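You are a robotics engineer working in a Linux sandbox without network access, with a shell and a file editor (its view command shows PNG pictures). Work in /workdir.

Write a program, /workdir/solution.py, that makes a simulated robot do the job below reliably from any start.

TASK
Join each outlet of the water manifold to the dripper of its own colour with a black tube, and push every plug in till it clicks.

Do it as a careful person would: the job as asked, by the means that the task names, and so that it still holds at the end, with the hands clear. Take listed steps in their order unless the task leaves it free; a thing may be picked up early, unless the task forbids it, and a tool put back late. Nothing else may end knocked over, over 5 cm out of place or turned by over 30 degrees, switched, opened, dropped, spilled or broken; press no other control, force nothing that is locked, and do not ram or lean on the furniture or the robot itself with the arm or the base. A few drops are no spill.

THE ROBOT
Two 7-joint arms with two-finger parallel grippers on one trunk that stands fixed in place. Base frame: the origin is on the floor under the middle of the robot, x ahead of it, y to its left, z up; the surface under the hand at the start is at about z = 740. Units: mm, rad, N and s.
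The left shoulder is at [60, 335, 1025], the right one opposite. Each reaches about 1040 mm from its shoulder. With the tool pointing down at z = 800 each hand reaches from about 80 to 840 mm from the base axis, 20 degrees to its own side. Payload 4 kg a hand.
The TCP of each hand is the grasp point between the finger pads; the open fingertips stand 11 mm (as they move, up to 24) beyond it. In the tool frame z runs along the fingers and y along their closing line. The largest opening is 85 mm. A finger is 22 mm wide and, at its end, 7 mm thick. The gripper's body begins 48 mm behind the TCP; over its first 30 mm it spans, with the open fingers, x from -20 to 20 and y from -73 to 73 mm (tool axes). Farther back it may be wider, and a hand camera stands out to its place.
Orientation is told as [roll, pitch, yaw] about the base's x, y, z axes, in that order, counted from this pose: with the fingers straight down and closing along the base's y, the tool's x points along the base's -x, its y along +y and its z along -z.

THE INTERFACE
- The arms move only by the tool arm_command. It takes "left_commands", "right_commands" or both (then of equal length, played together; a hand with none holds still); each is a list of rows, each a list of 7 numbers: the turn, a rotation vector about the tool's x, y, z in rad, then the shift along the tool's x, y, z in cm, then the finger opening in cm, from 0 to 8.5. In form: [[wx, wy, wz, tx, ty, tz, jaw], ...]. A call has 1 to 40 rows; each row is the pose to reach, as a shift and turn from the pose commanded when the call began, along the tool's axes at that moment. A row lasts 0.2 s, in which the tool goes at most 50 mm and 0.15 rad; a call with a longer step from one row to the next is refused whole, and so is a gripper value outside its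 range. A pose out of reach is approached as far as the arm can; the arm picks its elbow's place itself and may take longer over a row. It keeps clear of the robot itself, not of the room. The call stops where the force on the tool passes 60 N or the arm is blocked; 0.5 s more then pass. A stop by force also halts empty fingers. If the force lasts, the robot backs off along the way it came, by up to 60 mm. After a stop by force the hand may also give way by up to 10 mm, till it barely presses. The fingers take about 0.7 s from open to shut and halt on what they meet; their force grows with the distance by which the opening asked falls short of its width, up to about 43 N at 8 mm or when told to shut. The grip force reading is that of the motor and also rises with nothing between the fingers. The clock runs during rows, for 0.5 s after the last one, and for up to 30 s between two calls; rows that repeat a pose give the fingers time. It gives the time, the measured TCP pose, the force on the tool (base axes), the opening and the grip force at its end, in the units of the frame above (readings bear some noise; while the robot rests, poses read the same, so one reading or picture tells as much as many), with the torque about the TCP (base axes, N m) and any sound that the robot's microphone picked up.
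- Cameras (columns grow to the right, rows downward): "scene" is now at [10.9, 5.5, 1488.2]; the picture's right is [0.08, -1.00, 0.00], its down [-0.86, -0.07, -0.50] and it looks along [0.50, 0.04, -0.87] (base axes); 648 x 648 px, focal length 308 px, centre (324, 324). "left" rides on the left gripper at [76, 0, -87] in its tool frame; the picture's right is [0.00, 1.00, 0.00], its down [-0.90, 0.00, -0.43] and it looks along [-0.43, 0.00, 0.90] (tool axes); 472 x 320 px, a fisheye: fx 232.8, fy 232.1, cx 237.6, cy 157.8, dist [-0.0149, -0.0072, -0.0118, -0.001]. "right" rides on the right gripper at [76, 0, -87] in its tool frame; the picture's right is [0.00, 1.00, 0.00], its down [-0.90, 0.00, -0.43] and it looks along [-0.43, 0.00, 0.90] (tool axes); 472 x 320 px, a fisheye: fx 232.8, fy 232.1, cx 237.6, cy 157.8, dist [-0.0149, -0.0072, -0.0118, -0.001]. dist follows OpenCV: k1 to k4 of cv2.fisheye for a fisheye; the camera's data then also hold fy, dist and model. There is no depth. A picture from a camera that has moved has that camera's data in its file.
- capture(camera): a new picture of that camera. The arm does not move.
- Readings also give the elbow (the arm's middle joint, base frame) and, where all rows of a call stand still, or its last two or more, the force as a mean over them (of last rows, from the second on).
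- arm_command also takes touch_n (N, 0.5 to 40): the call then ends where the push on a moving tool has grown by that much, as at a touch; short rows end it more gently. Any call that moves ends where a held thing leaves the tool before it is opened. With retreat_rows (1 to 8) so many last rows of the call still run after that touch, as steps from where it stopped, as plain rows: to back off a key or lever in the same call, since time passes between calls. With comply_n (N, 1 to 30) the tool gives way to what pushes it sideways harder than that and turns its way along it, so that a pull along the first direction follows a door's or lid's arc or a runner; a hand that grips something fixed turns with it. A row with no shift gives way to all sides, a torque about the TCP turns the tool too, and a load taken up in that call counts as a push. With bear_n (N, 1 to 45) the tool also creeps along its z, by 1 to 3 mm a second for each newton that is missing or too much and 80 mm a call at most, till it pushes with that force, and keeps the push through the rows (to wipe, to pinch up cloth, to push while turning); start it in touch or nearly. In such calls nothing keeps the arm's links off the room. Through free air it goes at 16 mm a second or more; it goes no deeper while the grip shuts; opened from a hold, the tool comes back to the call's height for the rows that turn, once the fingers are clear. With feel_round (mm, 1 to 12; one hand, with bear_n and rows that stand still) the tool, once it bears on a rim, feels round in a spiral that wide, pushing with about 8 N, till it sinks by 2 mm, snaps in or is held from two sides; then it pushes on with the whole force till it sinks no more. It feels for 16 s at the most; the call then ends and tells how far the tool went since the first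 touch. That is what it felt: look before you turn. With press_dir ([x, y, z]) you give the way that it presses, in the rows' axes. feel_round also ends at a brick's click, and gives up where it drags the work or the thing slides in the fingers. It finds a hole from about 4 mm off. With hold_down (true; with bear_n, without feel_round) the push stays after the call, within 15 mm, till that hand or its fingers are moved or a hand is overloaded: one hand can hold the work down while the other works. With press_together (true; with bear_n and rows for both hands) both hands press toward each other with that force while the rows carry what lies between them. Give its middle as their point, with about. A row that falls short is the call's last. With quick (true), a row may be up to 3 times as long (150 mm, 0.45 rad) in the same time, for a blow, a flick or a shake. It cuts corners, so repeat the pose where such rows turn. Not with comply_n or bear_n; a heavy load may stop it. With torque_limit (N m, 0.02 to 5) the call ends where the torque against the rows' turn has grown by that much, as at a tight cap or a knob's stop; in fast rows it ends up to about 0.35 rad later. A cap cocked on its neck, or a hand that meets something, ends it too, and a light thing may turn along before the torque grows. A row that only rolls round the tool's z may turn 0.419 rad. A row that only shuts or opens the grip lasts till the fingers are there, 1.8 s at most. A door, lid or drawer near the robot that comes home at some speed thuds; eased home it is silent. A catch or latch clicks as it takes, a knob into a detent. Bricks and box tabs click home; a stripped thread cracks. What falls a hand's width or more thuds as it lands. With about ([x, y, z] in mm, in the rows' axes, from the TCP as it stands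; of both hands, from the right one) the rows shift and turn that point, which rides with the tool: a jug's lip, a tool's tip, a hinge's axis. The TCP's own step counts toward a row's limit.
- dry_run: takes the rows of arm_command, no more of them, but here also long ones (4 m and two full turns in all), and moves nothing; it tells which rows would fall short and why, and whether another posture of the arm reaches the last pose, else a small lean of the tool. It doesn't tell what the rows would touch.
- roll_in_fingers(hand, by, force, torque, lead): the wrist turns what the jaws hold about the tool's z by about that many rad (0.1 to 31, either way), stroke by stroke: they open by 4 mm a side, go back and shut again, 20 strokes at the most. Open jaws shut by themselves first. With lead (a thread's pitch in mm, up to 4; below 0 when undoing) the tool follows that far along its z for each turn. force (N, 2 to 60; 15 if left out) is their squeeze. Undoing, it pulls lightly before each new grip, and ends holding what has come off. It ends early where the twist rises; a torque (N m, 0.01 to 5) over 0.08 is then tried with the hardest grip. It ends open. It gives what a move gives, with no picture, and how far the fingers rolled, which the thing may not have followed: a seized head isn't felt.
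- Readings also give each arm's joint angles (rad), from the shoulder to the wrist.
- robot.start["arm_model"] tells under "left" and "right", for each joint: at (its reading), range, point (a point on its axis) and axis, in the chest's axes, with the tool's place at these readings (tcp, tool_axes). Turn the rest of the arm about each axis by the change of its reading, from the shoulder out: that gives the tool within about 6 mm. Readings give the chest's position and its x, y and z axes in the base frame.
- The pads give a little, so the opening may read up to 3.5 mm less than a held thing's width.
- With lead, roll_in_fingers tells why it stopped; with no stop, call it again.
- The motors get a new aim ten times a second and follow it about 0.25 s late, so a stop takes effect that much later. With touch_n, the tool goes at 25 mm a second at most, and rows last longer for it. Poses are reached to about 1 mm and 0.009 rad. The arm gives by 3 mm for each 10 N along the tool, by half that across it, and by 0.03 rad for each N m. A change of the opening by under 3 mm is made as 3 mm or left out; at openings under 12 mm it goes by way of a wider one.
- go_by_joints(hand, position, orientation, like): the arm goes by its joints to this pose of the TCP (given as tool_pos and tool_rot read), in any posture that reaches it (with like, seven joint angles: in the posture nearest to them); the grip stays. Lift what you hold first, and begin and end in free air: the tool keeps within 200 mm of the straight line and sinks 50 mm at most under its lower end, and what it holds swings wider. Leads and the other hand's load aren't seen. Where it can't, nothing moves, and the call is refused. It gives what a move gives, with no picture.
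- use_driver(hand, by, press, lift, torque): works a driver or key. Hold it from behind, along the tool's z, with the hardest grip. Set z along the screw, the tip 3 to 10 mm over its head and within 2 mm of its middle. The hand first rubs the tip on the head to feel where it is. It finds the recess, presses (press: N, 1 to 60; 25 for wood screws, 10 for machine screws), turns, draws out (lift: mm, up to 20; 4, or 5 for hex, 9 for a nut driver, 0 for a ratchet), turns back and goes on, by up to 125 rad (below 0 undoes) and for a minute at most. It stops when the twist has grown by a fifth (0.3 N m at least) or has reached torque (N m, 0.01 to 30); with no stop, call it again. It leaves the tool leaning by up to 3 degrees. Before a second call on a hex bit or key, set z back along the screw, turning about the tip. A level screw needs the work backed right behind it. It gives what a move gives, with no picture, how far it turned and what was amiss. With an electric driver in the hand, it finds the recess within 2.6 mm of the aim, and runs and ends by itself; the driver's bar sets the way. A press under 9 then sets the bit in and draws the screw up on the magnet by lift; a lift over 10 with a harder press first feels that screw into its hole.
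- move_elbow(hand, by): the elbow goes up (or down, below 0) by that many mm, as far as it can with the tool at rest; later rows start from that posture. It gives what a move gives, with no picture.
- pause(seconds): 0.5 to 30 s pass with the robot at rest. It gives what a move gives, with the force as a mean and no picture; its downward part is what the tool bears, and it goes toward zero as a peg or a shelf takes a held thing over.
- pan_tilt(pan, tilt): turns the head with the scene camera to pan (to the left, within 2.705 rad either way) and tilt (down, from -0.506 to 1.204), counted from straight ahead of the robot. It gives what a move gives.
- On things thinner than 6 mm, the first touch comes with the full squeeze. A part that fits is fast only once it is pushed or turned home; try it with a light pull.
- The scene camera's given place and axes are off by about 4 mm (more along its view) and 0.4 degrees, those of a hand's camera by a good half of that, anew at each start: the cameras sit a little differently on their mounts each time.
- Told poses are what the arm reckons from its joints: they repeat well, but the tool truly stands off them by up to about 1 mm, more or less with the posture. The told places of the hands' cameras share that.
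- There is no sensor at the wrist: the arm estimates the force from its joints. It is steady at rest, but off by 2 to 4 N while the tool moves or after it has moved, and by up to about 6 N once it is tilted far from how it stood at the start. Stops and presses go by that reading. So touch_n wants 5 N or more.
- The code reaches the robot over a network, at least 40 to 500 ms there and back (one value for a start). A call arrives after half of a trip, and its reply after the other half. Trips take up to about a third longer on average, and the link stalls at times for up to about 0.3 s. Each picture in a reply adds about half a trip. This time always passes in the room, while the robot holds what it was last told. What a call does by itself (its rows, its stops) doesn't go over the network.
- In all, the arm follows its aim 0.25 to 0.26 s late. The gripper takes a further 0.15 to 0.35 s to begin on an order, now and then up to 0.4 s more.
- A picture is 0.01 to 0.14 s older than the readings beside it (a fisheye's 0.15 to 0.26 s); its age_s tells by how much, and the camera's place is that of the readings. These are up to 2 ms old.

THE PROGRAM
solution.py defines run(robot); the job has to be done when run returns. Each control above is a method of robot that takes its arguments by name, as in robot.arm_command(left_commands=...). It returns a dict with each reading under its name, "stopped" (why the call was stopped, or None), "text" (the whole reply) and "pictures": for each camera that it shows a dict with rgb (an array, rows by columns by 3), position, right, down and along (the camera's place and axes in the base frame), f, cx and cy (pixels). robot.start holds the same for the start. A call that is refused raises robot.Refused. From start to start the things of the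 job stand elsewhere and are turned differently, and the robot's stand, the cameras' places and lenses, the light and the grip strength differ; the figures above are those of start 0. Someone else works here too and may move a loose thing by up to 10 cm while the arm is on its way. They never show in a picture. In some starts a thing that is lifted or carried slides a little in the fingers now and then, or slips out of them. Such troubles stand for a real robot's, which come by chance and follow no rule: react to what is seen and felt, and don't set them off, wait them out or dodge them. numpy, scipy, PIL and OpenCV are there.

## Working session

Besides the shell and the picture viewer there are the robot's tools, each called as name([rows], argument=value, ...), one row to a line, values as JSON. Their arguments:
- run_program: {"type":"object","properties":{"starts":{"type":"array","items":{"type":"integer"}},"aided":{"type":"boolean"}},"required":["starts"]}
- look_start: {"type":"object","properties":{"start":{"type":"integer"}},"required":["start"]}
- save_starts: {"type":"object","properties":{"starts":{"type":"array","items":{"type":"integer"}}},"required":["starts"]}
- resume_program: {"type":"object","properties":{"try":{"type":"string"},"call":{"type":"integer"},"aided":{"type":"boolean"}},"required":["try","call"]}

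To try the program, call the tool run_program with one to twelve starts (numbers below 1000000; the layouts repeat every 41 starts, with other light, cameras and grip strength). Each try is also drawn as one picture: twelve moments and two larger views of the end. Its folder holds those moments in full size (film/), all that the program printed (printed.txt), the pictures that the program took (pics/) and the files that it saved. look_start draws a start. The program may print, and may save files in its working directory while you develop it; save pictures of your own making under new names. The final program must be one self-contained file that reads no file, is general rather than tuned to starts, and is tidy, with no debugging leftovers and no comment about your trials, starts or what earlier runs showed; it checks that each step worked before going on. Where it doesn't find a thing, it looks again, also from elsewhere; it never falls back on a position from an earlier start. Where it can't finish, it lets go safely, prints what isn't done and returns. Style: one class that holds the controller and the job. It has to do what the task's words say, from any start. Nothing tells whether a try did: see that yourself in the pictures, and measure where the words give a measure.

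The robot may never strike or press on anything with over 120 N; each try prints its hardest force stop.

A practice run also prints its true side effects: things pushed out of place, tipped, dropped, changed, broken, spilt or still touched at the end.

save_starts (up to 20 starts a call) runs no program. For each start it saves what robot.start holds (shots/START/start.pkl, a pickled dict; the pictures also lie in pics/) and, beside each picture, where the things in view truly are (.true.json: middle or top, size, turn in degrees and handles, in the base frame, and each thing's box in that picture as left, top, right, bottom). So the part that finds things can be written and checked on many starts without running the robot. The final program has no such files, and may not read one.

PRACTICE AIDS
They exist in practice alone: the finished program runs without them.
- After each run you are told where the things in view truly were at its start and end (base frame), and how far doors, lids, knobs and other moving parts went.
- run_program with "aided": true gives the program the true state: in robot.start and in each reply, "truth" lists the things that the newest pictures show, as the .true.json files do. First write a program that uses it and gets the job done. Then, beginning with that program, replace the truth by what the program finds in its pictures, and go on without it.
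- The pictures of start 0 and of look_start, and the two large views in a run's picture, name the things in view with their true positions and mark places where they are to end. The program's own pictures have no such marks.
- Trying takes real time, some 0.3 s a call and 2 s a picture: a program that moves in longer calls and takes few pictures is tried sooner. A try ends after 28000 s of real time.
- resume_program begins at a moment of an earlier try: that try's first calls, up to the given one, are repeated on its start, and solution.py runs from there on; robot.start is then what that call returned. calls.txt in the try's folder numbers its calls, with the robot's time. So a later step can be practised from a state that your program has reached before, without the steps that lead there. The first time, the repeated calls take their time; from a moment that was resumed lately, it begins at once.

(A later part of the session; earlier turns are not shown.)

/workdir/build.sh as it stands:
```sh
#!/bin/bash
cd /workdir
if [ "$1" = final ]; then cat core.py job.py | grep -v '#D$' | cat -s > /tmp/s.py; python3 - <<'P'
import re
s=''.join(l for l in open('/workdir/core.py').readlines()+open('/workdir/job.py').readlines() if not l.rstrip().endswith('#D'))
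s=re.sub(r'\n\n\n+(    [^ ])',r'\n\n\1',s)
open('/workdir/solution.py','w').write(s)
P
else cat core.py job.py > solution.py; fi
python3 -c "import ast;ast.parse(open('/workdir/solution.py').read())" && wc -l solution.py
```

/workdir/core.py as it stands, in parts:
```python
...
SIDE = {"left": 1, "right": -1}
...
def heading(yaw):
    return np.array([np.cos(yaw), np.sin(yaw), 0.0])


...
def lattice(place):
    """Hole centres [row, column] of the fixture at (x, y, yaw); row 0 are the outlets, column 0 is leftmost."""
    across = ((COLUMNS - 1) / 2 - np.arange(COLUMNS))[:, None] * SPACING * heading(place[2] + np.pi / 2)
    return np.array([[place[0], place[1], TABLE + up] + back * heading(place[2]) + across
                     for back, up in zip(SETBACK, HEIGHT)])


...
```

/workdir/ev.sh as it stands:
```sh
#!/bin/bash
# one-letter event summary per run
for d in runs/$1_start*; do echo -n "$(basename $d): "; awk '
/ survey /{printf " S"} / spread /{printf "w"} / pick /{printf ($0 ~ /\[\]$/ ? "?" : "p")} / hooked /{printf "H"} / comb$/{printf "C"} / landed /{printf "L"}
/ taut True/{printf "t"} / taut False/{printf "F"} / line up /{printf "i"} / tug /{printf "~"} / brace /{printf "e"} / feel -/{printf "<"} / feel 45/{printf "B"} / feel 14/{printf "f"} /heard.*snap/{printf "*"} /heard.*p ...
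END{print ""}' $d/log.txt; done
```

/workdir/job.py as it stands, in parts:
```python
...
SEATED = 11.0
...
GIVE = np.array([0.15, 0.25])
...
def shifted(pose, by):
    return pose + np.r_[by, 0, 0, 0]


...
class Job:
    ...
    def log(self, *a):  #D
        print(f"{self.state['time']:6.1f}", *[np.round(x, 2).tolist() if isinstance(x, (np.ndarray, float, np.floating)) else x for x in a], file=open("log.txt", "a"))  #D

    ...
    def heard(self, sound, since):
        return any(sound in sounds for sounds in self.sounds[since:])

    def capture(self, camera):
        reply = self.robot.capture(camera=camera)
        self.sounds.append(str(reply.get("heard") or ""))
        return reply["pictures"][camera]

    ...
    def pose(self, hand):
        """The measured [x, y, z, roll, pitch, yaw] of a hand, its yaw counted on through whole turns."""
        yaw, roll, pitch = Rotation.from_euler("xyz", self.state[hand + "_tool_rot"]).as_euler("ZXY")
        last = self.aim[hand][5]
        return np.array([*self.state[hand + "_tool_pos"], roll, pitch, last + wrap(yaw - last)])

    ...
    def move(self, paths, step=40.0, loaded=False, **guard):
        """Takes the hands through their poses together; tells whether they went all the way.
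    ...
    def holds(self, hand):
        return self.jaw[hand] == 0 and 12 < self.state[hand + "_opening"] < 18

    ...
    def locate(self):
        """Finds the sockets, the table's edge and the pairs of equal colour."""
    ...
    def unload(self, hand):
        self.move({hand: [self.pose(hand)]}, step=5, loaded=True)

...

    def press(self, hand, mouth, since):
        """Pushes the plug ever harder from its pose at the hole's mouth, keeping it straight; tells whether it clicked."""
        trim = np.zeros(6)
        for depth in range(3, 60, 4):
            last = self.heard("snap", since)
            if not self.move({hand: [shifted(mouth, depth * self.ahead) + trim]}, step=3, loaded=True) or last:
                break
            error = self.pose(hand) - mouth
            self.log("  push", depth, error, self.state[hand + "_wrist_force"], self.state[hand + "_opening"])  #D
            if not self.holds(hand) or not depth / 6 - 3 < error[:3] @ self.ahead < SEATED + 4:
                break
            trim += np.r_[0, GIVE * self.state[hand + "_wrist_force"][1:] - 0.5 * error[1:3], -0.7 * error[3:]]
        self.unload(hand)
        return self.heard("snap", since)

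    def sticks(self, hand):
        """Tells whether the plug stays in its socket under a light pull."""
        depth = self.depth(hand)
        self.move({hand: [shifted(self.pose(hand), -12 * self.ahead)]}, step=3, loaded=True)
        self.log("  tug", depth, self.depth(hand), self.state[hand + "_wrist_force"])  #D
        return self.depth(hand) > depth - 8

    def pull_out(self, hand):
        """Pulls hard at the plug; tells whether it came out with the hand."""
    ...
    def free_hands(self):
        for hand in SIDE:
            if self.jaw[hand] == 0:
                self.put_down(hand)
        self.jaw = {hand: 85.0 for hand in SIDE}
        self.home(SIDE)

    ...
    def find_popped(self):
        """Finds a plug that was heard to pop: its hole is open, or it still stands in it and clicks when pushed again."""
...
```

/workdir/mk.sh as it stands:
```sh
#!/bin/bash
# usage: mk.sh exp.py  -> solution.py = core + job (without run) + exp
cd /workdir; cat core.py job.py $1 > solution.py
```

resume_program(try="031_start14", call=340)

```text
start 14: the program ran to its end; ended at 857 s after 24 calls; force stops 0; side effects: drip tube a is still touched; drip tube b is still touched; picture: runs/035_start14/film.png
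truly, at the start (base frame, mm): drip tube middle [648.0, 484.0, 743.0]; tube plug middle [548.0, 452.0, 747.0], turned -61.0 degrees; tube plug middle [569.0, 415.0, 747.0], turned -61.0 degrees; drip tube middle [564.0, 260.0, 743.0]; tube plug middle [458.0, 265.0, 747.0], turned -81.0 degrees; tube plug middle [465.0, 224.0, 747.0], turned -81.0 degrees; drip tube middle [670.0, 169.0, 743.0]; tube plug middle [570.0, 190.0, 747.0], turned -77.0 degrees; tube plug middle [579.0, 149.0, 747.0], turned -77.0 degrees; drip tube middle [667.0, 44.0, 743.0]; tube plug middle [575.0, 91.0, 747.0], turned -105.0 degrees; tube plug middle [564.0, 51.0, 747.0], turned -105.0 degrees; drip tube middle [633.0, -67.0, 745.0]; tube plug middle [553.0, -69.0, 747.0], turned -85.0 degrees; tube plug middle [557.0, -110.0, 747.0], turned -85.0 degrees; drip tube middle [576.0, -265.0, 743.0]
truly, at the end (base frame, mm): drip tube middle [648.0, 484.0, 743.0]; tube plug middle [548.0, 452.0, 747.0], turned -61.0 degrees; tube plug middle [569.0, 415.0, 747.0], turned -61.0 degrees; drip tube middle [564.0, 260.0, 743.0]; tube plug middle [458.0, 265.0, 747.0], turned -81.0 degrees; tube plug middle [465.0, 224.0, 747.0], turned -81.0 degrees; drip tube middle [563.0, 193.0, 856.0]; tube plug middle [589.0, 285.0, 902.0], turned 90.0 degrees; tube plug middle [606.0, 86.0, 901.0], turned 72.0 degrees; drip tube middle [603.0, 42.0, 776.0]; tube plug middle [645.0, 133.0, 774.0], turned 89.0 degrees; tube plug middle [715.0, -19.0, 844.0], turned 91.0 degrees; drip tube middle [600.0, -83.0, 788.0]; tube plug middle [715.0, -95.0, 844.0], turned 90.0 degrees; tube plug middle [645.0, -19.0, 774.0], turned 90.0 degrees; drip tube middle [571.0, -304.0, 743.0]
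 818.8   push 3 [1.96,0.31,-0.15,0.0,0.01,0.0] [-4.8,0.2,-0.1] 14.8
 820.0   push 7 [3.26,0.41,-0.45,-0.01,0.01,-0.01] [-9.0,1.9,1.6] 14.8
 821.2   push 11 [5.46,-0.19,-0.85,-0.01,0.01,0.0] [-12.1,2.2,1.4] 14.8
 822.4   push 15 [6.36,-0.39,-0.95,0.0,0.01,0.0] [-18.8,1.7,3.0] 14.8
 823.6   push 19 [7.76,-0.19,-0.75,0.0,0.01,0.0] [-21.8,2.0,2.0] 14.8
 824.8   push 23 [7.96,-0.09,-0.55,0.0,0.02,-0.0] [-27.4,1.5,2.7] 14.8
 826.0   push 27 [8.16,0.11,-0.65,-0.0,0.02,-0.0] [-30.0,0.8,2.0] 14.8
 827.1   push 31 [8.26,0.01,-0.55,0.0,0.02,-0.0] [-29.9,-0.1,1.3] 14.8
 828.3   push 35 [8.46,-0.19,-0.75,0.0,0.01,-0.0] [-31.0,-0.9,1.8] 14.8
 829.5   push 39 [8.56,-0.09,-0.65,0.0,0.02,-0.0] [-31.5,-2.1,1.2] 14.8
 830.7   push 43 [8.86,0.01,-0.55,0.01,0.02,-0.0] [-31.7,-3.5,-0.2] 14.8
 832.4 heard snap
 832.4   short left [675.34,289.58,799.92,-0.21,-0.13,0.01] [-35.24,-0.78,-8.42,0.01,0.11,-0.01] stopped in row 3 (left hand): the arm was blocked; the commanded pose is no [-2.2,1.4,-0.7] [-0.38,1.018,-0.703,1.328,0.48,0.953,2.819]
 833.4 -> True
 837.6 unplug left (0,0)
 837.6 line up left (0,0) [640.66,288.89,792.33,-0.2,0.0,0.0] False
 847.0   brace 28.92 36.45 36.21 -153.41 [0.0,0.0,0.0,0.0,0.0,0.0]
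 849.2 heard pop
 849.2   feel -45 [-30.66,0.31,-0.23,-0.0,-0.0,-0.0] [1.1,0.2,0.8] None
 856.8 set() True
```

```bash
cd /workdir && tail -3 runs/031_start24/calls.txt; grep -E "place|edge" runs/031_start24/log.txt; cat > exp.py <<'E'


def run(robot):
    j = Job(robot)
    j.locate()
    j.seated = set(itertools.product((0, 1), range(6)))
    j.find_popped()
    j.free_hands()
    j.capture("scene")
    print(j.seated)
E
./mk.sh exp.py
```

```text
683 1384.1 s arm_command
684 1387.0 s go_by_joints
685 1387.1 s capture
  15.3 place [504.56, 44.98, 0.0] 43 [7, 8, 9, 8, 5, 6]
  15.3 edge 230.56 pairs [[(0, 4), (1, 5)], [(0, 2), (1, 4)], [(0, 0), (1, 2)], [(1, 0), (0, 1)], [(1, 1), (0, 3)], [(1, 3), (0, 5)]]
```

```bash
cd /workdir && cat > exp.py <<'E'


def run(robot):
    j = Job(robot)
    j.place = np.array([504.56, 44.98, 0.0]); j.holes = lattice(j.place); j.ahead = heading(0); j.edge = 230.56
    j.mounts = {h: np.zeros(6) for h in SIDE}
    j.pairs = [dict(zip(SIDE, p)) for p in [[(0, 4), (1, 5)], [(0, 2), (1, 4)], [(0, 0), (1, 2)], [(1, 0), (0, 1)], [(1, 1), (0, 3)], [(1, 3), (0, 5)]]]
    j.seated = set(itertools.product((0, 1), range(6)))
    j.find_popped()
    j.free_hands()
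    j.capture("scene")
    print(j.seated)
E
./mk.sh exp.py
```

```text
(no output)
```

resume_program(try="031_start24", call=685)

```text
start 24: the program ran to its end; ended at 1801 s after 277 calls; force stops 0; side effects: none; picture: runs/036_start24/film.png
truly, at the start (base frame, mm): drip tube middle [397.0, 356.0, 743.0]; tube plug middle [292.0, 363.0, 747.0], turned -82.0 degrees; tube plug middle [297.0, 321.0, 747.0], turned -82.0 degrees; drip tube middle [453.0, 161.0, 743.0]; tube plug middle [363.0, 215.0, 747.0], turned -109.0 degrees; tube plug middle [349.0, 176.0, 747.0], turned -109.0 degrees; drip tube middle [495.0, 90.0, 743.0]; tube plug middle [395.0, 122.0, 747.0], turned -96.0 degrees; tube plug middle [391.0, 80.0, 747.0], turned -96.0 degrees; drip tube middle [411.0, -15.0, 743.0]; tube plug middle [328.0, 50.0, 747.0], turned -117.0 degrees; tube plug middle [309.0, 13.0, 747.0], turned -117.0 degrees; drip tube middle [497.0, -99.0, 743.0]; tube plug middle [399.0, -60.0, 747.0], turned -100.0 degrees; tube plug middle [393.0, -98.0, 747.0], turned -103.0 degrees; drip tube middle [388.0, -233.0, 743.0]
truly, at the end (base frame, mm): drip tube middle [442.0, -48.0, 793.0]; tube plug middle [495.0, -145.0, 774.0], turned 90.0 degrees; tube plug middle [565.0, 7.0, 844.0], turned 90.0 degrees; drip tube middle [446.0, 136.0, 786.0]; tube plug middle [565.0, 83.0, 844.0], turned 90.0 degrees; tube plug middle [495.0, 235.0, 774.0], turned 90.0 degrees; drip tube middle [443.0, -15.0, 791.0]; tube plug middle [565.0, -69.0, 844.0], turned 90.0 degrees; tube plug middle [495.0, 83.0, 774.0], turned 90.0 degrees; drip tube middle [450.0, 223.0, 779.0]; tube plug middle [565.0, 235.0, 844.0], turned 90.0 degrees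; tube plug middle [495.0, 159.0, 774.0], turned 90.0 degrees; drip tube middle [446.0, -118.0, 775.0]; tube plug middle [495.0, -69.0, 774.0], turned 90.0 degrees; tube plug middle [565.0, -145.0, 844.0], turned 91.0 degrees; drip tube middle [441.0, 103.0, 796.0]
{(0, 1), (1, 2), (0, 4), (0, 0), (1, 5), (1, 1), (0, 3), (1, 4), (0, 2), (0, 5), (1, 0), (1, 3)}
```

```bash
cd /workdir && grep -E "heard|short|open" runs/036_start24/log.txt | cut -c1-150 | head -20; grep -A14 "line up left (0, 2)" runs/036_start24/log.txt | sed 's/, /,/g' | cut -c1-120
```

```text
1397.1 open []
1556.0   short left [526.06, 236.62, 799.55, -0.22, -0.09, 0.0] [-36.46, 2.18, -6.55, 0.02, 0.11, -0.0] stopped in row 3 (left hand): the arm was bloc
1622.8   short left [604.06, 232.56, 869.43, -0.03, -0.1, 0.01] [-39.86, 2.64, -6.43, 0.04, 0.12, -0.01] stopped in row 3 (left hand): the arm was blo
1657.3   short right [534.06, 147.27, 798.9, 0.22, -0.06, -0.01] [-39.76, 7.63, -8.0, -0.02, 0.07, 0.01] stopped in row 3 (right hand): the arm was bl
1467.5 line up left (0,2) [488.06,86.7,792.33,-0.2,0.0,0.0] False
1477.8   push 3 [9.94,0.2,0.07,-0.0,-0.01,0.0] [7.7,-1.4,0.6] 14.8
1478.9   push 7 [10.14,0.2,0.37,0.0,0.0,-0.0] [3.1,-0.6,0.9] 14.8
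1480.1   push 11 [10.24,-0.1,0.47,0.01,0.01,0.01] [-3.8,1.8,1.9] 14.8
1481.2   push 15 [10.44,0.3,0.47,-0.0,0.01,-0.0] [-9.8,2.1,2.5] 14.8
1482.4   push 19 [10.44,0.2,0.47,0.0,0.01,-0.0] [-16.1,3.0,4.6] 14.8
1483.6   push 23 [13.04,0.3,0.67,0.0,0.01,-0.0] [-18.5,3.5,3.7] 14.8
1484.7   push 27 [13.34,0.3,0.67,0.0,0.01,-0.0] [-24.7,2.8,3.4] 14.8
1485.9   push 31 [13.44,0.3,0.67,-0.0,0.01,-0.0] [-30.5,4.5,7.2] 14.8
1487.1   push 35 [13.54,0.2,0.67,0.01,0.02,-0.0] [-34.1,3.7,3.8] 14.8
1488.2   push 39 [13.44,0.2,0.57,0.01,0.01,-0.0] [-39.9,3.4,5.6] 14.8
1489.4   push 43 [14.44,0.3,0.57,-0.0,0.01,-0.0] [-41.8,-0.1,3.3] 14.8
1490.5   push 47 [15.14,0.1,0.37,0.0,0.01,-0.0] [-43.9,-1.6,4.3] 14.8
1500.3 line up right (1,4) [558.06,-69.02,862.7,0.0,0.0,0.0] False
1509.9   push 3 [8.54,-0.38,-0.2,0.0,-0.01,-0.0] [10.4,1.3,-0.2] 14.8
```

```bash
cd /workdir && python3 - <<'E'
j=open('job.py').read()
def block(s,a,b,new):
    i=s.index(a); k=s.index(b,i); return s[:i]+new+s[k:]
j=block(j,"    def press(","    def sticks(",'''    def press(self, hand, mouth, since):
        """Pushes the plug ever harder from its pose at the hole's mouth, keeping it straight; tells whether it clicked.

        The click comes a little short of the seat, so a last push follows it.
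        """
        trim = np.zeros(6)
        for depth in range(3, 60, 4):
            push = shifted(mouth, depth * self.ahead) + trim
            if not self.move({hand: [push]}, step=3, loaded=True):
                break
            error = self.pose(hand) - mouth
            self.log("  push", depth, error, self.state[hand + "_wrist_force"], self.state[hand + "_opening"])  #D
            if self.heard("snap", since) or not self.holds(hand) or not depth / 6 - 3 < error[:3] @ self.ahead < SEATED + 4:
                break
            trim += np.r_[0, GIVE * self.state[hand + "_wrist_force"][1:] - 0.5 * error[1:3], -0.7 * error[3:]]
        self.unload(hand)
        if not self.heard("snap", since):
            return False
        self.move({hand: [shifted(push, 3 * self.ahead)]}, step=4, loaded=True)
        self.log("  last", self.pose(hand) - mouth, self.state[hand + "_wrist_force"], self.state[hand + "_opening"])  #D
        return True

''')
open('job.py','w').write(j)
E
./build.sh
```

```text
1196 solution.py
```

run_program(starts=[14,24,4,25,1,16,26,7,13,22,17,27])

```text
start 14: the program ran to its end; ended at 954 s after 466 calls; force stops 0; side effects: none; picture: runs/037_start14/film.png
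truly, at the start (base frame, mm): drip tube middle [648.0, 484.0, 743.0]; tube plug middle [548.0, 452.0, 747.0], turned -61.0 degrees; tube plug middle [569.0, 415.0, 747.0], turned -61.0 degrees; drip tube middle [564.0, 260.0, 743.0]; tube plug middle [458.0, 265.0, 747.0], turned -81.0 degrees; tube plug middle [465.0, 224.0, 747.0], turned -81.0 degrees; drip tube middle [670.0, 169.0, 743.0]; tube plug middle [570.0, 190.0, 747.0], turned -77.0 degrees; tube plug middle [579.0, 149.0, 747.0], turned -77.0 degrees; drip tube middle [667.0, 44.0, 743.0]; tube plug middle [575.0, 91.0, 747.0], turned -105.0 degrees; tube plug middle [564.0, 51.0, 747.0], turned -105.0 degrees; drip tube middle [633.0, -67.0, 745.0]; tube plug middle [553.0, -69.0, 747.0], turned -85.0 degrees; tube plug middle [557.0, -110.0, 747.0], turned -85.0 degrees; drip tube middle [576.0, -265.0, 743.0]
truly, at the end (base frame, mm): drip tube middle [592.0, 153.0, 791.0]; tube plug middle [645.0, 57.0, 774.0], turned 90.0 degrees; tube plug middle [715.0, 209.0, 844.0], turned 90.0 degrees; drip tube middle [599.0, 272.0, 779.0]; tube plug middle [715.0, 285.0, 844.0], turned 90.0 degrees; tube plug middle [644.0, 209.0, 773.0], turned 89.0 degrees; drip tube middle [630.0, 200.0, 779.0]; tube plug middle [645.0, 285.0, 774.0], turned 90.0 degrees; tube plug middle [715.0, 133.0, 844.0], turned 90.0 degrees; drip tube middle [594.0, 35.0, 789.0]; tube plug middle [715.0, -19.0, 844.0], turned 90.0 degrees; tube plug middle [645.0, 133.0, 774.0], turned 90.0 degrees; drip tube middle [611.0, -60.0, 776.0]; tube plug middle [715.0, -95.0, 844.0], turned 90.0 degrees; tube plug middle [645.0, -19.0, 774.0], turned 90.0 degrees; drip tube middle [592.0, 2.0, 791.0]
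time 954.0 seated 12

start 24: the program ran to its end; ended at 928 s after 455 calls; force stops 0; side effects: none; picture: runs/037_start24/film.png
truly, at the start (base frame, mm): drip tube middle [397.0, 356.0, 743.0]; tube plug middle [292.0, 363.0, 747.0], turned -82.0 degrees; tube plug middle [297.0, 321.0, 747.0], turned -82.0 degrees; drip tube middle [453.0, 161.0, 743.0]; tube plug middle [363.0, 215.0, 747.0], turned -109.0 degrees; tube plug middle [349.0, 176.0, 747.0], turned -109.0 degrees; drip tube middle [495.0, 90.0, 743.0]; tube plug middle [395.0, 122.0, 747.0], turned -96.0 degrees; tube plug middle [391.0, 80.0, 747.0], turned -96.0 degrees; drip tube middle [411.0, -15.0, 743.0]; tube plug middle [328.0, 50.0, 747.0], turned -117.0 degrees; tube plug middle [309.0, 13.0, 747.0], turned -117.0 degrees; drip tube middle [497.0, -99.0, 743.0]; tube plug middle [399.0, -60.0, 747.0], turned -100.0 degrees; tube plug middle [393.0, -98.0, 747.0], turned -103.0 degrees; drip tube middle [388.0, -233.0, 743.0]
truly, at the end (base frame, mm): drip tube middle [442.0, -48.0, 792.0]; tube plug middle [495.0, -145.0, 774.0], turned 90.0 degrees; tube plug middle [565.0, 7.0, 844.0], turned 89.0 degrees; drip tube middle [445.0, 136.0, 788.0]; tube plug middle [565.0, 83.0, 844.0], turned 90.0 degrees; tube plug middle [495.0, 235.0, 774.0], turned 91.0 degrees; drip tube middle [443.0, -15.0, 790.0]; tube plug middle [565.0, -69.0, 844.0], turned 90.0 degrees; tube plug middle [495.0, 83.0, 774.0], turned 91.0 degrees; drip tube middle [449.0, 222.0, 779.0]; tube plug middle [565.0, 235.0, 844.0], turned 89.0 degrees; tube plug middle [495.0, 159.0, 774.0], turned 90.0 degrees; drip tube middle [447.0, -119.0, 776.0]; tube plug middle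 [495.0, -69.0, 774.0], turned 89.0 degrees; tube plug middle [565.0, -145.0, 844.0], turned 90.0 degrees; drip tube middle [441.0, 103.0, 795.0]
time 928.0 seated 12

start 4: the program ran to its end; ended at 1157 s after 500 calls; force stops 0; side effects: none; picture: runs/037_start4/film.png
truly, at the start (base frame, mm): drip tube middle [482.0, 276.0, 743.0]; tube plug middle [377.0, 289.0, 747.0], turned -85.0 degrees; tube plug middle [380.0, 247.0, 747.0], turned -86.0 degrees; drip tube middle [548.0, 19.0, 757.0]; tube plug middle [476.0, -7.0, 747.0], turned -93.0 degrees; tube plug middle [474.0, -49.0, 747.0], turned -93.0 degrees; drip tube middle [441.0, 33.0, 743.0]; tube plug middle [339.0, 60.0, 747.0], turned -93.0 degrees; tube plug middle [336.0, 18.0, 747.0], turned -93.0 degrees; drip tube middle [557.0, -76.0, 743.0]; tube plug middle [456.0, -104.0, 747.0], turned -62.0 degrees; tube plug middle [476.0, -147.0, 747.0], turned -59.0 degrees; drip tube middle [431.0, -154.0, 743.0]; tube plug middle [328.0, -132.0, 747.0], turned -90.0 degrees; tube plug middle [327.0, -174.0, 747.0], turned -91.0 degrees; drip tube middle [548.0, -467.0, 743.0]
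truly, at the end (base frame, mm): drip tube middle [492.0, -115.0, 793.0]; tube plug middle [615.0, -169.0, 844.0], turned 90.0 degrees; tube plug middle [544.0, -17.0, 774.0], turned 91.0 degrees; drip tube middle [522.0, -20.0, 782.0]; tube plug middle [614.0, 59.0, 844.0], turned 89.0 degrees; tube plug middle [545.0, -93.0, 774.0], turned 89.0 degrees; drip tube middle [489.0, 45.0, 802.0]; tube plug middle [615.0, -17.0, 844.0], turned 89.0 degrees; tube plug middle [545.0, 135.0, 774.0], turned 90.0 degrees; drip tube middle [491.0, 99.0, 791.0]; tube plug middle [545.0, 59.0, 774.0], turned 90.0 degrees; tube plug middle [615.0, 135.0, 844.0], turned 90.0 degrees; drip tube middle [493.0, -148.0, 791.0]; tube plug middle [545.0, -245.0, 774.0], turned 89.0 degrees; tube plug middle [615.0, -93.0, 844.0], turned 90.0 degrees; drip tube middle [489.0, -236.0, 800.0]
time 1156.2 seated 12

start 25: the program ran to its end; ended at 1049 s after 460 calls; force stops 0; side effects: none; picture: runs/037_start25/film.png
truly, at the start (base frame, mm): drip tube middle [578.0, 276.0, 743.0]; tube plug middle [474.0, 295.0, 747.0], turned -89.0 degrees; tube plug middle [475.0, 253.0, 747.0], turned -89.0 degrees; drip tube middle [662.0, 154.0, 743.0]; tube plug middle [563.0, 118.0, 747.0], turned -59.0 degrees; tube plug middle [585.0, 82.0, 747.0], turned -59.0 degrees; drip tube middle [629.0, 30.0, 743.0]; tube plug middle [528.0, -2.0, 747.0], turned -61.0 degrees; tube plug middle [549.0, -39.0, 747.0], turned -61.0 degrees; drip tube middle [655.0, -148.0, 743.0]; tube plug middle [552.0, -122.0, 747.0], turned -93.0 degrees; tube plug middle [550.0, -163.0, 747.0], turned -93.0 degrees; drip tube middle [610.0, -247.0, 743.0]; tube plug middle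 [507.0, -224.0, 747.0], turned -91.0 degrees; tube plug middle [506.0, -266.0, 747.0], turned -91.0 degrees; drip tube middle [654.0, -319.0, 743.0]
truly, at the end (base frame, mm): drip tube middle [592.0, -114.0, 794.0]; tube plug middle [715.0, -169.0, 844.0], turned 90.0 degrees; tube plug middle [645.0, -17.0, 774.0], turned 90.0 degrees; drip tube middle [597.0, 110.0, 779.0]; tube plug middle [715.0, 135.0, 844.0], turned 90.0 degrees; tube plug middle [645.0, 59.0, 774.0], turned 90.0 degrees; drip tube middle [601.0, -5.0, 781.0]; tube plug middle [715.0, 59.0, 844.0], turned 90.0 degrees; tube plug middle [645.0, -93.0, 774.0], turned 90.0 degrees; drip tube middle [603.0, -167.0, 781.0]; tube plug middle [715.0, -93.0, 844.0], turned 90.0 degrees; tube plug middle [645.0, -245.0, 774.0], turned 90.0 degrees; drip tube middle [589.0, -235.0, 796.0]; tube plug middle [715.0, -245.0, 844.0], turned 90.0 degrees; tube plug middle [645.0, -169.0, 774.0], turned 90.0 degrees; drip tube middle [599.0, 46.0, 785.0]
time 1048.6 seated 12

start 1: the program ran to its end; ended at 1023 s after 487 calls; force stops 0; side effects: none; picture: runs/037_start1/film.png
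truly, at the start (base frame, mm): drip tube middle [551.0, 325.0, 743.0]; tube plug middle [453.0, 287.0, 747.0], turned -57.0 degrees; tube plug middle [475.0, 252.0, 747.0], turned -58.0 degrees; drip tube middle [563.0, 223.0, 743.0]; tube plug middle [462.0, 194.0, 747.0], turned -62.0 degrees; tube plug middle [481.0, 157.0, 747.0], turned -62.0 degrees; drip tube middle [655.0, 23.0, 743.0]; tube plug middle [552.0, 42.0, 747.0], turned -89.0 degrees; tube plug middle [553.0, 0.0, 747.0], turned -89.0 degrees; drip tube middle [618.0, -62.0, 743.0]; tube plug middle [515.0, -39.0, 747.0], turned -91.0 degrees; tube plug middle [515.0, -81.0, 747.0], turned -91.0 degrees; drip tube middle [530.0, -183.0, 743.0]; tube plug middle [448.0, -111.0, 747.0], turned -121.0 degrees; tube plug middle [433.0, -150.0, 747.0], turned -122.0 degrees; drip tube middle [527.0, -299.0, 745.0]
truly, at the end (base frame, mm): drip tube middle [592.0, -64.0, 792.0]; tube plug middle [715.0, -119.0, 844.0], turned 89.0 degrees; tube plug middle [645.0, 33.0, 774.0], turned 91.0 degrees; drip tube middle [590.0, -187.0, 794.0]; tube plug middle [715.0, -195.0, 843.0], turned 89.0 degrees; tube plug middle [645.0, -119.0, 774.0], turned 90.0 degrees; drip tube middle [601.0, 46.0, 780.0]; tube plug middle [715.0, 109.0, 844.0], turned 89.0 degrees; tube plug middle [645.0, -43.0, 774.0], turned 90.0 degrees; drip tube middle [598.0, 160.0, 780.0]; tube plug middle [715.0, 185.0, 844.0], turned 90.0 degrees; tube plug middle [645.0, 109.0, 774.0], turned 90.0 degrees; drip tube middle [594.0, -98.0, 787.0]; tube plug middle [645.0, -195.0, 774.0], turned 90.0 degrees; tube plug middle [715.0, -43.0, 844.0], turned 89.0 degrees; drip tube middle [593.0, 100.0, 811.0]
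time 1022.6 seated 12

start 16: the program ran to its end; ended at 1703 s after 738 calls; force stops 0; side effects: none; picture: runs/037_start16/film.png
truly, at the start (base frame, mm): drip tube middle [540.0, 227.0, 743.0]; tube plug middle [444.0, 271.0, 747.0], turned -103.0 degrees; tube plug middle [435.0, 230.0, 747.0], turned -103.0 degrees; drip tube middle [550.0, 150.0, 743.0]; tube plug middle [449.0, 177.0, 747.0], turned -94.0 degrees; tube plug middle [446.0, 135.0, 747.0], turned -94.0 degrees; drip tube middle [542.0, 20.0, 743.0]; tube plug middle [445.0, 60.0, 747.0], turned -102.0 degrees; tube plug middle [436.0, 19.0, 747.0], turned -100.0 degrees; drip tube middle [642.0, -41.0, 743.0]; tube plug middle [539.0, -26.0, 747.0], turned -87.0 degrees; tube plug middle [537.0, -55.0, 747.0], turned -93.0 degrees; drip tube middle [607.0, -151.0, 745.0]; tube plug middle [518.0, -126.0, 747.0], turned -91.0 degrees; tube plug middle [517.0, -168.0, 747.0], turned -91.0 degrees; drip tube middle [584.0, -222.0, 743.0]
truly, at the end (base frame, mm): drip tube middle [593.0, -71.0, 798.0]; tube plug middle [715.0, -119.0, 844.0], turned 88.0 degrees; tube plug middle [645.0, 32.0, 774.0], turned 94.0 degrees; drip tube middle [595.0, 106.0, 798.0]; tube plug middle [715.0, 33.0, 843.0], turned -91.0 degrees; tube plug middle [645.0, 185.0, 774.0], turned -91.0 degrees; drip tube middle [603.0, 50.0, 781.0]; tube plug middle [715.0, 109.0, 844.0], turned 91.0 degrees; tube plug middle [644.0, -43.0, 774.0], turned -93.0 degrees; drip tube middle [596.0, 158.0, 792.0]; tube plug middle [714.0, 184.0, 844.0], turned 90.0 degrees; tube plug middle [644.0, 109.0, 774.0], turned -89.0 degrees; drip tube middle [601.0, -102.0, 781.0]; tube plug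 middle [645.0, -195.0, 774.0], turned 90.0 degrees; tube plug middle [715.0, -43.0, 844.0], turned 89.0 degrees; drip tube middle [599.0, -183.0, 779.0]
time 1702.7 seated 12

start 26: the program ran to its end; ended at 1234 s after 500 calls; force stops 0; side effects: none; picture: runs/037_start26/film.png
truly, at the start (base frame, mm): drip tube middle [692.0, 297.0, 745.0]; tube plug middle [586.0, 313.0, 747.0], turned -89.0 degrees; tube plug middle [591.0, 273.0, 748.0], turned -87.0 degrees; drip tube middle [600.0, 234.0, 743.0]; tube plug middle [504.0, 190.0, 747.0], turned -54.0 degrees; tube plug middle [529.0, 158.0, 747.0], turned -54.0 degrees; drip tube middle [529.0, 96.0, 743.0]; tube plug middle [441.0, 153.0, 747.0], turned -111.0 degrees; tube plug middle [425.0, 114.0, 747.0], turned -111.0 degrees; drip tube middle [532.0, -73.0, 745.0]; tube plug middle [439.0, -23.0, 747.0], turned -108.0 degrees; tube plug middle [429.0, -60.0, 748.0], turned -108.0 degrees; drip tube middle [564.0, -118.0, 745.0]; tube plug middle [458.0, -121.0, 748.0], turned -80.0 degrees; tube plug middle [468.0, -158.0, 747.0], turned -78.0 degrees; drip tube middle [666.0, -252.0, 743.0]
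truly, at the end (base frame, mm): drip tube middle [598.0, -53.0, 783.0]; tube plug middle [645.0, 33.0, 774.0], turned 89.0 degrees; tube plug middle [715.0, -119.0, 844.0], turned 90.0 degrees; drip tube middle [597.0, 160.0, 779.0]; tube plug middle [715.0, 185.0, 844.0], turned 91.0 degrees; tube plug middle [645.0, 109.0, 774.0], turned 90.0 degrees; drip tube middle [589.0, -186.0, 797.0]; tube plug middle [715.0, -195.0, 844.0], turned 90.0 degrees; tube plug middle [645.0, -119.0, 774.0], turned 90.0 degrees; drip tube middle [599.0, 57.0, 779.0]; tube plug middle [645.0, -43.0, 774.0], turned 89.0 degrees; tube plug middle [715.0, 109.0, 844.0], turned 90.0 degrees; drip tube middle [601.0, -97.0, 781.0]; tube plug middle [715.0, -43.0, 844.0], turned -91.0 degrees; tube plug middle [645.0, -195.0, 774.0], turned -91.0 degrees; drip tube middle [601.0, 97.0, 782.0]
time 1232.7 seated 12

start 7: the program ran to its end; ended at 1010 s after 498 calls; force stops 0; side effects: none; picture: runs/037_start7/film.png
truly, at the start (base frame, mm): drip tube middle [528.0, 292.0, 743.0]; tube plug middle [455.0, 369.0, 747.0], turned -125.0 degrees; tube plug middle [431.0, 334.0, 747.0], turned -125.0 degrees; drip tube middle [583.0, 173.0, 743.0]; tube plug middle [488.0, 219.0, 747.0], turned -104.0 degrees; tube plug middle [478.0, 179.0, 747.0], turned -104.0 degrees; drip tube middle [629.0, 48.0, 744.0]; tube plug middle [532.0, 86.0, 748.0], turned -99.0 degrees; tube plug middle [524.0, 46.0, 747.0], turned -100.0 degrees; drip tube middle [530.0, 98.0, 743.0]; tube plug middle [424.0, 101.0, 747.0], turned -80.0 degrees; tube plug middle [432.0, 60.0, 747.0], turned -80.0 degrees; drip tube middle [595.0, -95.0, 743.0]; tube plug middle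 [502.0, -53.0, 747.0], turned -99.0 degrees; tube plug middle [495.0, -95.0, 747.0], turned -99.0 degrees; drip tube middle [534.0, -180.0, 743.0]
truly, at the end (base frame, mm): drip tube middle [590.0, 225.0, 795.0]; tube plug middle [645.0, 159.0, 774.0], turned 90.0 degrees; drip tube middle [602.0, 153.0, 780.0]; tube plug middle [645.0, 235.0, 774.0], turned 89.0 degrees; tube plug middle [715.0, 83.0, 844.0], turned 90.0 degrees; drip tube middle [595.0, -15.0, 786.0]; tube plug middle [715.0, -69.0, 844.0], turned 90.0 degrees; tube plug middle [645.0, 83.0, 774.0], turned 90.0 degrees; drip tube middle [594.0, -76.0, 818.0]; tube plug middle [645.0, -145.0, 774.0], turned -89.0 degrees; tube plug middle [715.0, 7.0, 844.0], turned -91.0 degrees; drip tube middle [587.0, -113.0, 793.0]; tube plug middle [715.0, -145.0, 844.0], turned 89.0 degrees; tube plug middle [645.0, -69.0, 774.0], turned 90.0 degrees; drip tube middle [600.0, 95.0, 782.0]; tube plug middle [715.0, 159.0, 844.0], turned 90.0 degrees
time 1009.6 seated 12

start 13: the program ran to its end; ended at 1090 s after 504 calls; force stops 0; side effects: none; picture: runs/037_start13/film.png
truly, at the start (base frame, mm): drip tube middle [627.0, 367.0, 743.0]; tube plug middle [527.0, 334.0, 747.0], turned -60.0 degrees; tube plug middle [548.0, 297.0, 747.0], turned -60.0 degrees; drip tube middle [599.0, 195.0, 743.0]; tube plug middle [500.0, 209.0, 747.0], turned -81.0 degrees; tube plug middle [507.0, 168.0, 747.0], turned -81.0 degrees; drip tube middle [553.0, 128.0, 743.0]; tube plug middle [447.0, 153.0, 747.0], turned -73.0 degrees; tube plug middle [459.0, 113.0, 747.0], turned -73.0 degrees; drip tube middle [656.0, 3.0, 743.0]; tube plug middle [561.0, 49.0, 747.0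], turned -104.0 degrees; tube plug middle [550.0, 8.0, 747.0], turned -104.0 degrees; drip tube middle [619.0, -141.0, 743.0]; tube plug middle [548.0, -63.0, 747.0], turned -126.0 degrees; tube plug middle [523.0, -97.0, 747.0], turned -126.0 degrees; drip tube middle [652.0, -259.0, 743.0]
truly, at the end (base frame, mm): drip tube middle [601.0, -51.0, 784.0]; tube plug middle [715.0, 7.0, 844.0], turned 89.0 degrees; tube plug middle [644.0, -145.0, 774.0], turned 90.0 degrees; drip tube middle [620.0, 146.0, 776.0]; tube plug middle [645.0, 235.0, 774.0], turned 90.0 degrees; tube plug middle [715.0, 83.0, 843.0], turned 89.0 degrees; drip tube middle [595.0, 237.0, 801.0]; tube plug middle [645.0, 160.0, 774.0], turned 88.0 degrees; drip tube middle [596.0, -16.0, 786.0]; tube plug middle [715.0, -69.0, 844.0], turned 90.0 degrees; tube plug middle [645.0, 83.0, 774.0], turned 91.0 degrees; drip tube middle [596.0, -120.0, 780.0]; tube plug middle [645.0, -69.0, 774.0], turned 90.0 degrees; tube plug middle [715.0, -145.0, 844.0], turned 89.0 degrees; drip tube middle [591.0, 103.0, 794.0]; tube plug middle [645.0, 7.0, 774.0], turned 89.0 degrees
time 1089.3 seated 12

start 22: the program ran to its end; ended at 943 s after 449 calls; force stops 0; side effects: none; picture: runs/037_start22/film.png
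truly, at the start (base frame, mm): drip tube middle [551.0, 297.0, 743.0]; tube plug middle [445.0, 298.0, 747.0], turned -79.0 degrees; tube plug middle [453.0, 257.0, 747.0], turned -79.0 degrees; drip tube middle [596.0, 192.0, 743.0]; tube plug middle [501.0, 214.0, 747.0], turned -94.0 degrees; tube plug middle [498.0, 172.0, 747.0], turned -94.0 degrees; drip tube middle [644.0, 85.0, 743.0]; tube plug middle [539.0, 92.0, 747.0], turned -82.0 degrees; tube plug middle [544.0, 50.0, 747.0], turned -82.0 degrees; drip tube middle [548.0, -2.0, 743.0]; tube plug middle [452.0, 41.0, 747.0], turned -103.0 degrees; tube plug middle [442.0, 0.0, 747.0], turned -103.0 degrees; drip tube middle [609.0, -103.0, 743.0]; tube plug middle [518.0, -88.0, 747.0], turned -79.0 degrees; tube plug middle [526.0, -129.0, 747.0], turned -79.0 degrees; drip tube middle [535.0, -214.0, 743.0]
truly, at the end (base frame, mm): drip tube middle [597.0, 96.0, 785.0]; tube plug middle [715.0, 159.0, 844.0], turned 90.0 degrees; tube plug middle [645.0, 7.0, 774.0], turned 90.0 degrees; drip tube middle [602.0, 139.0, 777.0]; tube plug middle [715.0, 83.0, 843.0], turned 89.0 degrees; tube plug middle [645.0, 235.0, 774.0], turned 91.0 degrees; drip tube middle [601.0, -7.0, 780.0]; tube plug middle [645.0, 83.0, 774.0], turned 89.0 degrees; tube plug middle [715.0, -69.0, 844.0], turned 90.0 degrees; drip tube middle [599.0, 221.0, 779.0]; tube plug middle [715.0, 235.0, 844.0], turned 89.0 degrees; tube plug middle [645.0, 159.0, 774.0], turned 89.0 degrees; drip tube middle [593.0, -106.0, 786.0]; tube plug middle [715.0, -145.0, 844.0], turned 89.0 degrees; tube plug middle [645.0, -69.0, 774.0], turned 89.0 degrees; drip tube middle [590.0, -56.0, 796.0]
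time 943.0 seated 12

start 17: the program ran to its end; ended at 1280 s after 543 calls; force stops 0; side effects: none; picture: runs/037_start17/film.png
truly, at the start (base frame, mm): drip tube middle [600.0, 223.0, 745.0]; tube plug middle [520.0, 290.0, 748.0], turned -117.0 degrees; tube plug middle [500.0, 256.0, 748.0], turned -119.0 degrees; drip tube middle [564.0, 162.0, 759.0]; tube plug middle [463.0, 145.0, 749.0], turned 91.0 degrees; tube plug middle [486.0, 96.0, 748.0], turned 129.0 degrees; drip tube middle [499.0, 5.0, 743.0]; tube plug middle [394.0, 13.0, 747.0], turned -82.0 degrees; tube plug middle [399.0, -29.0, 747.0], turned -83.0 degrees; drip tube middle [553.0, -57.0, 743.0]; tube plug middle [452.0, -88.0, 747.0], turned -62.0 degrees; tube plug middle [472.0, -125.0, 747.0], turned -62.0 degrees; drip tube middle [504.0, -156.0, 743.0]; tube plug middle [399.0, -159.0, 747.0], turned -77.0 degrees; tube plug middle [408.0, -200.0, 747.0], turned -77.0 degrees; drip tube middle [599.0, -411.0, 743.0]
truly, at the end (base frame, mm): drip tube middle [546.0, 51.0, 787.0]; tube plug middle [595.0, 135.0, 774.0], turned 90.0 degrees; tube plug middle [665.0, -17.0, 844.0], turned 90.0 degrees; drip tube middle [555.0, 113.0, 780.0]; tube plug middle [595.0, 59.0, 774.0], turned -90.0 degrees; tube plug middle [665.0, 135.0, 844.0], turned -88.0 degrees; drip tube middle [552.0, -165.0, 781.0]; tube plug middle [665.0, -93.0, 844.0], turned 90.0 degrees; tube plug middle [595.0, -245.0, 774.0], turned 90.0 degrees; drip tube middle [549.0, 5.0, 780.0]; tube plug middle [595.0, -93.0, 774.0], turned 89.0 degrees; tube plug middle [665.0, 59.0, 844.0], turned 90.0 degrees; drip tube middle [549.0, -233.0, 780.0]; tube plug middle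 [595.0, -169.0, 774.0], turned 90.0 degrees; tube plug middle [665.0, -245.0, 844.0], turned 90.0 degrees; drip tube middle [541.0, -113.0, 795.0]
time 1279.0 seated 12

start 27: the program ran to its end; ended at 1047 s after 493 calls; force stops 0; side effects: none; picture: runs/037_start27/film.png
truly, at the start (base frame, mm): drip tube middle [574.0, 293.0, 743.0]; tube plug middle [470.0, 274.0, 747.0], turned -68.0 degrees; tube plug middle [486.0, 235.0, 747.0], turned -68.0 degrees; drip tube middle [511.0, 96.0, 743.0]; tube plug middle [413.0, 151.0, 747.0], turned -110.0 degrees; tube plug middle [410.0, 97.0, 747.0], turned -108.0 degrees; drip tube middle [594.0, 33.0, 745.0]; tube plug middle [488.0, 64.0, 751.0], turned -95.0 degrees; tube plug middle [495.0, 1.0, 747.0], turned -88.0 degrees; drip tube middle [553.0, -89.0, 745.0]; tube plug middle [449.0, -100.0, 747.0], turned -73.0 degrees; tube plug middle [456.0, -128.0, 748.0], turned -78.0 degrees; drip tube middle [485.0, -128.0, 743.0]; tube plug middle [381.0, -153.0, 747.0], turned -64.0 degrees; tube plug middle [401.0, -190.0, 747.0], turned -69.0 degrees; drip tube middle [542.0, -268.0, 743.0]
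truly, at the end (base frame, mm): drip tube middle [550.0, -106.0, 781.0]; tube plug middle [595.0, -17.0, 774.0], turned 89.0 degrees; tube plug middle [665.0, -169.0, 844.0], turned 90.0 degrees; drip tube middle [541.0, -237.0, 794.0]; tube plug middle [665.0, -245.0, 844.0], turned 90.0 degrees; tube plug middle [595.0, -169.0, 774.0], turned 90.0 degrees; drip tube middle [546.0, 107.0, 780.0]; tube plug middle [665.0, 135.0, 844.0], turned 90.0 degrees; tube plug middle [595.0, 59.0, 774.0], turned 90.0 degrees; drip tube middle [552.0, -161.0, 780.0]; tube plug middle [665.0, -93.0, 843.0], turned 88.0 degrees; tube plug middle [595.0, -245.0, 774.0], turned 90.0 degrees; drip tube middle [551.0, -5.0, 780.0]; tube plug middle [665.0, 59.0, 844.0], turned 89.0 degrees; tube plug middle [595.0, -93.0, 774.0], turned 90.0 degrees; drip tube middle [542.0, 38.0, 792.0]
time 1046.7 seated 12
```

```bash
cd /workdir && ./ev.sh 037 2>&1 | head -120; cat build.sh; wc -l core.py job.py
```

```text
037_start1:  SpLpti*i* SpLpti*i* SpLpti*i* SpLpti*i* SpLpti*i* SpwD SpLLLpti*i*
037_start13:  SpLpti*i* SpLpti*i* SpLpti*i* SpLpti*ie* SpLpti*i* S? SpHHD SpLLpti*i*
037_start14:  SpLpti*i* SpLpti*i* SpLpti*i* SpLpti~i*i* SpLpti*i* SpLpti*i*
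037_start16:  SpwLpDLp?Lpti*i* SpLpti*i* SpLpti*i* S? S? SpLpti*i* SpLpti*i* SpwLpDLpti*Uieo<DHHD! S? SpHHD! SwLLD SpwLpDLpti*i*
037_start17:  SpLLpCLpti*i* SpLpti*i* SpLpti*i* SpLpti*i* SpLpti*i* SpwD SpwLpDLpti*i*
037_start22:  SpLpti*i* SpLpti*i* SpLpti*i* SpLpti*i* SpLpti*i* SpLpti*i*
037_start24:  SpHLpti*i* SpLpti*i* SpLpti*i* SpLpti*i* SpLpti*i* SpLpti*i*
037_start25:  SpLpti*i* SpLpti*i* SpLpti*i* SpLpti*i* SpLpti*i* S? SpLpti*i*
037_start26:  SpLpti*i* SpLpti*i* SpwLpDLpti*i* SpLpti*i* SpwLpDLpti*i* SpLpti*i*
037_start27:  SpLLpti*i* SpLpti*i~i* SpLpti*i* SpLpti*i* SpLpti*i* SpLpti*i*
037_start4:  SpLpti*i* SpLLLpti*i* SpLpti*i* SpLLpti*i* SpLpti*i* SpwLpDLpti*i*
037_start7:  SpLpti*i* SpLpti*i* SpLpti*i* SpLpti*i* SpLptie*i* SpwLpDLpti*i*
#!/bin/bash
cd /workdir
if [ "$1" = final ]; then cat core.py job.py | grep -v '#D$' | cat -s > /tmp/s.py; python3 - <<'P'
import re
s=''.join(l for l in open('/workdir/core.py').readlines()+open('/workdir/job.py').readlines() if not l.rstrip().endswith('#D'))
s=re.sub(r'\n\n\n+(    [^ ])',r'\n\n\1',s)
open('/workdir/solution.py','w').write(s)
P
else cat core.py job.py > solution.py; fi
python3 -c "import ast;ast.parse(open('/workdir/solution.py').read())" && wc -l solution.py
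  364 core.py
  832 job.py
 1196 total
```

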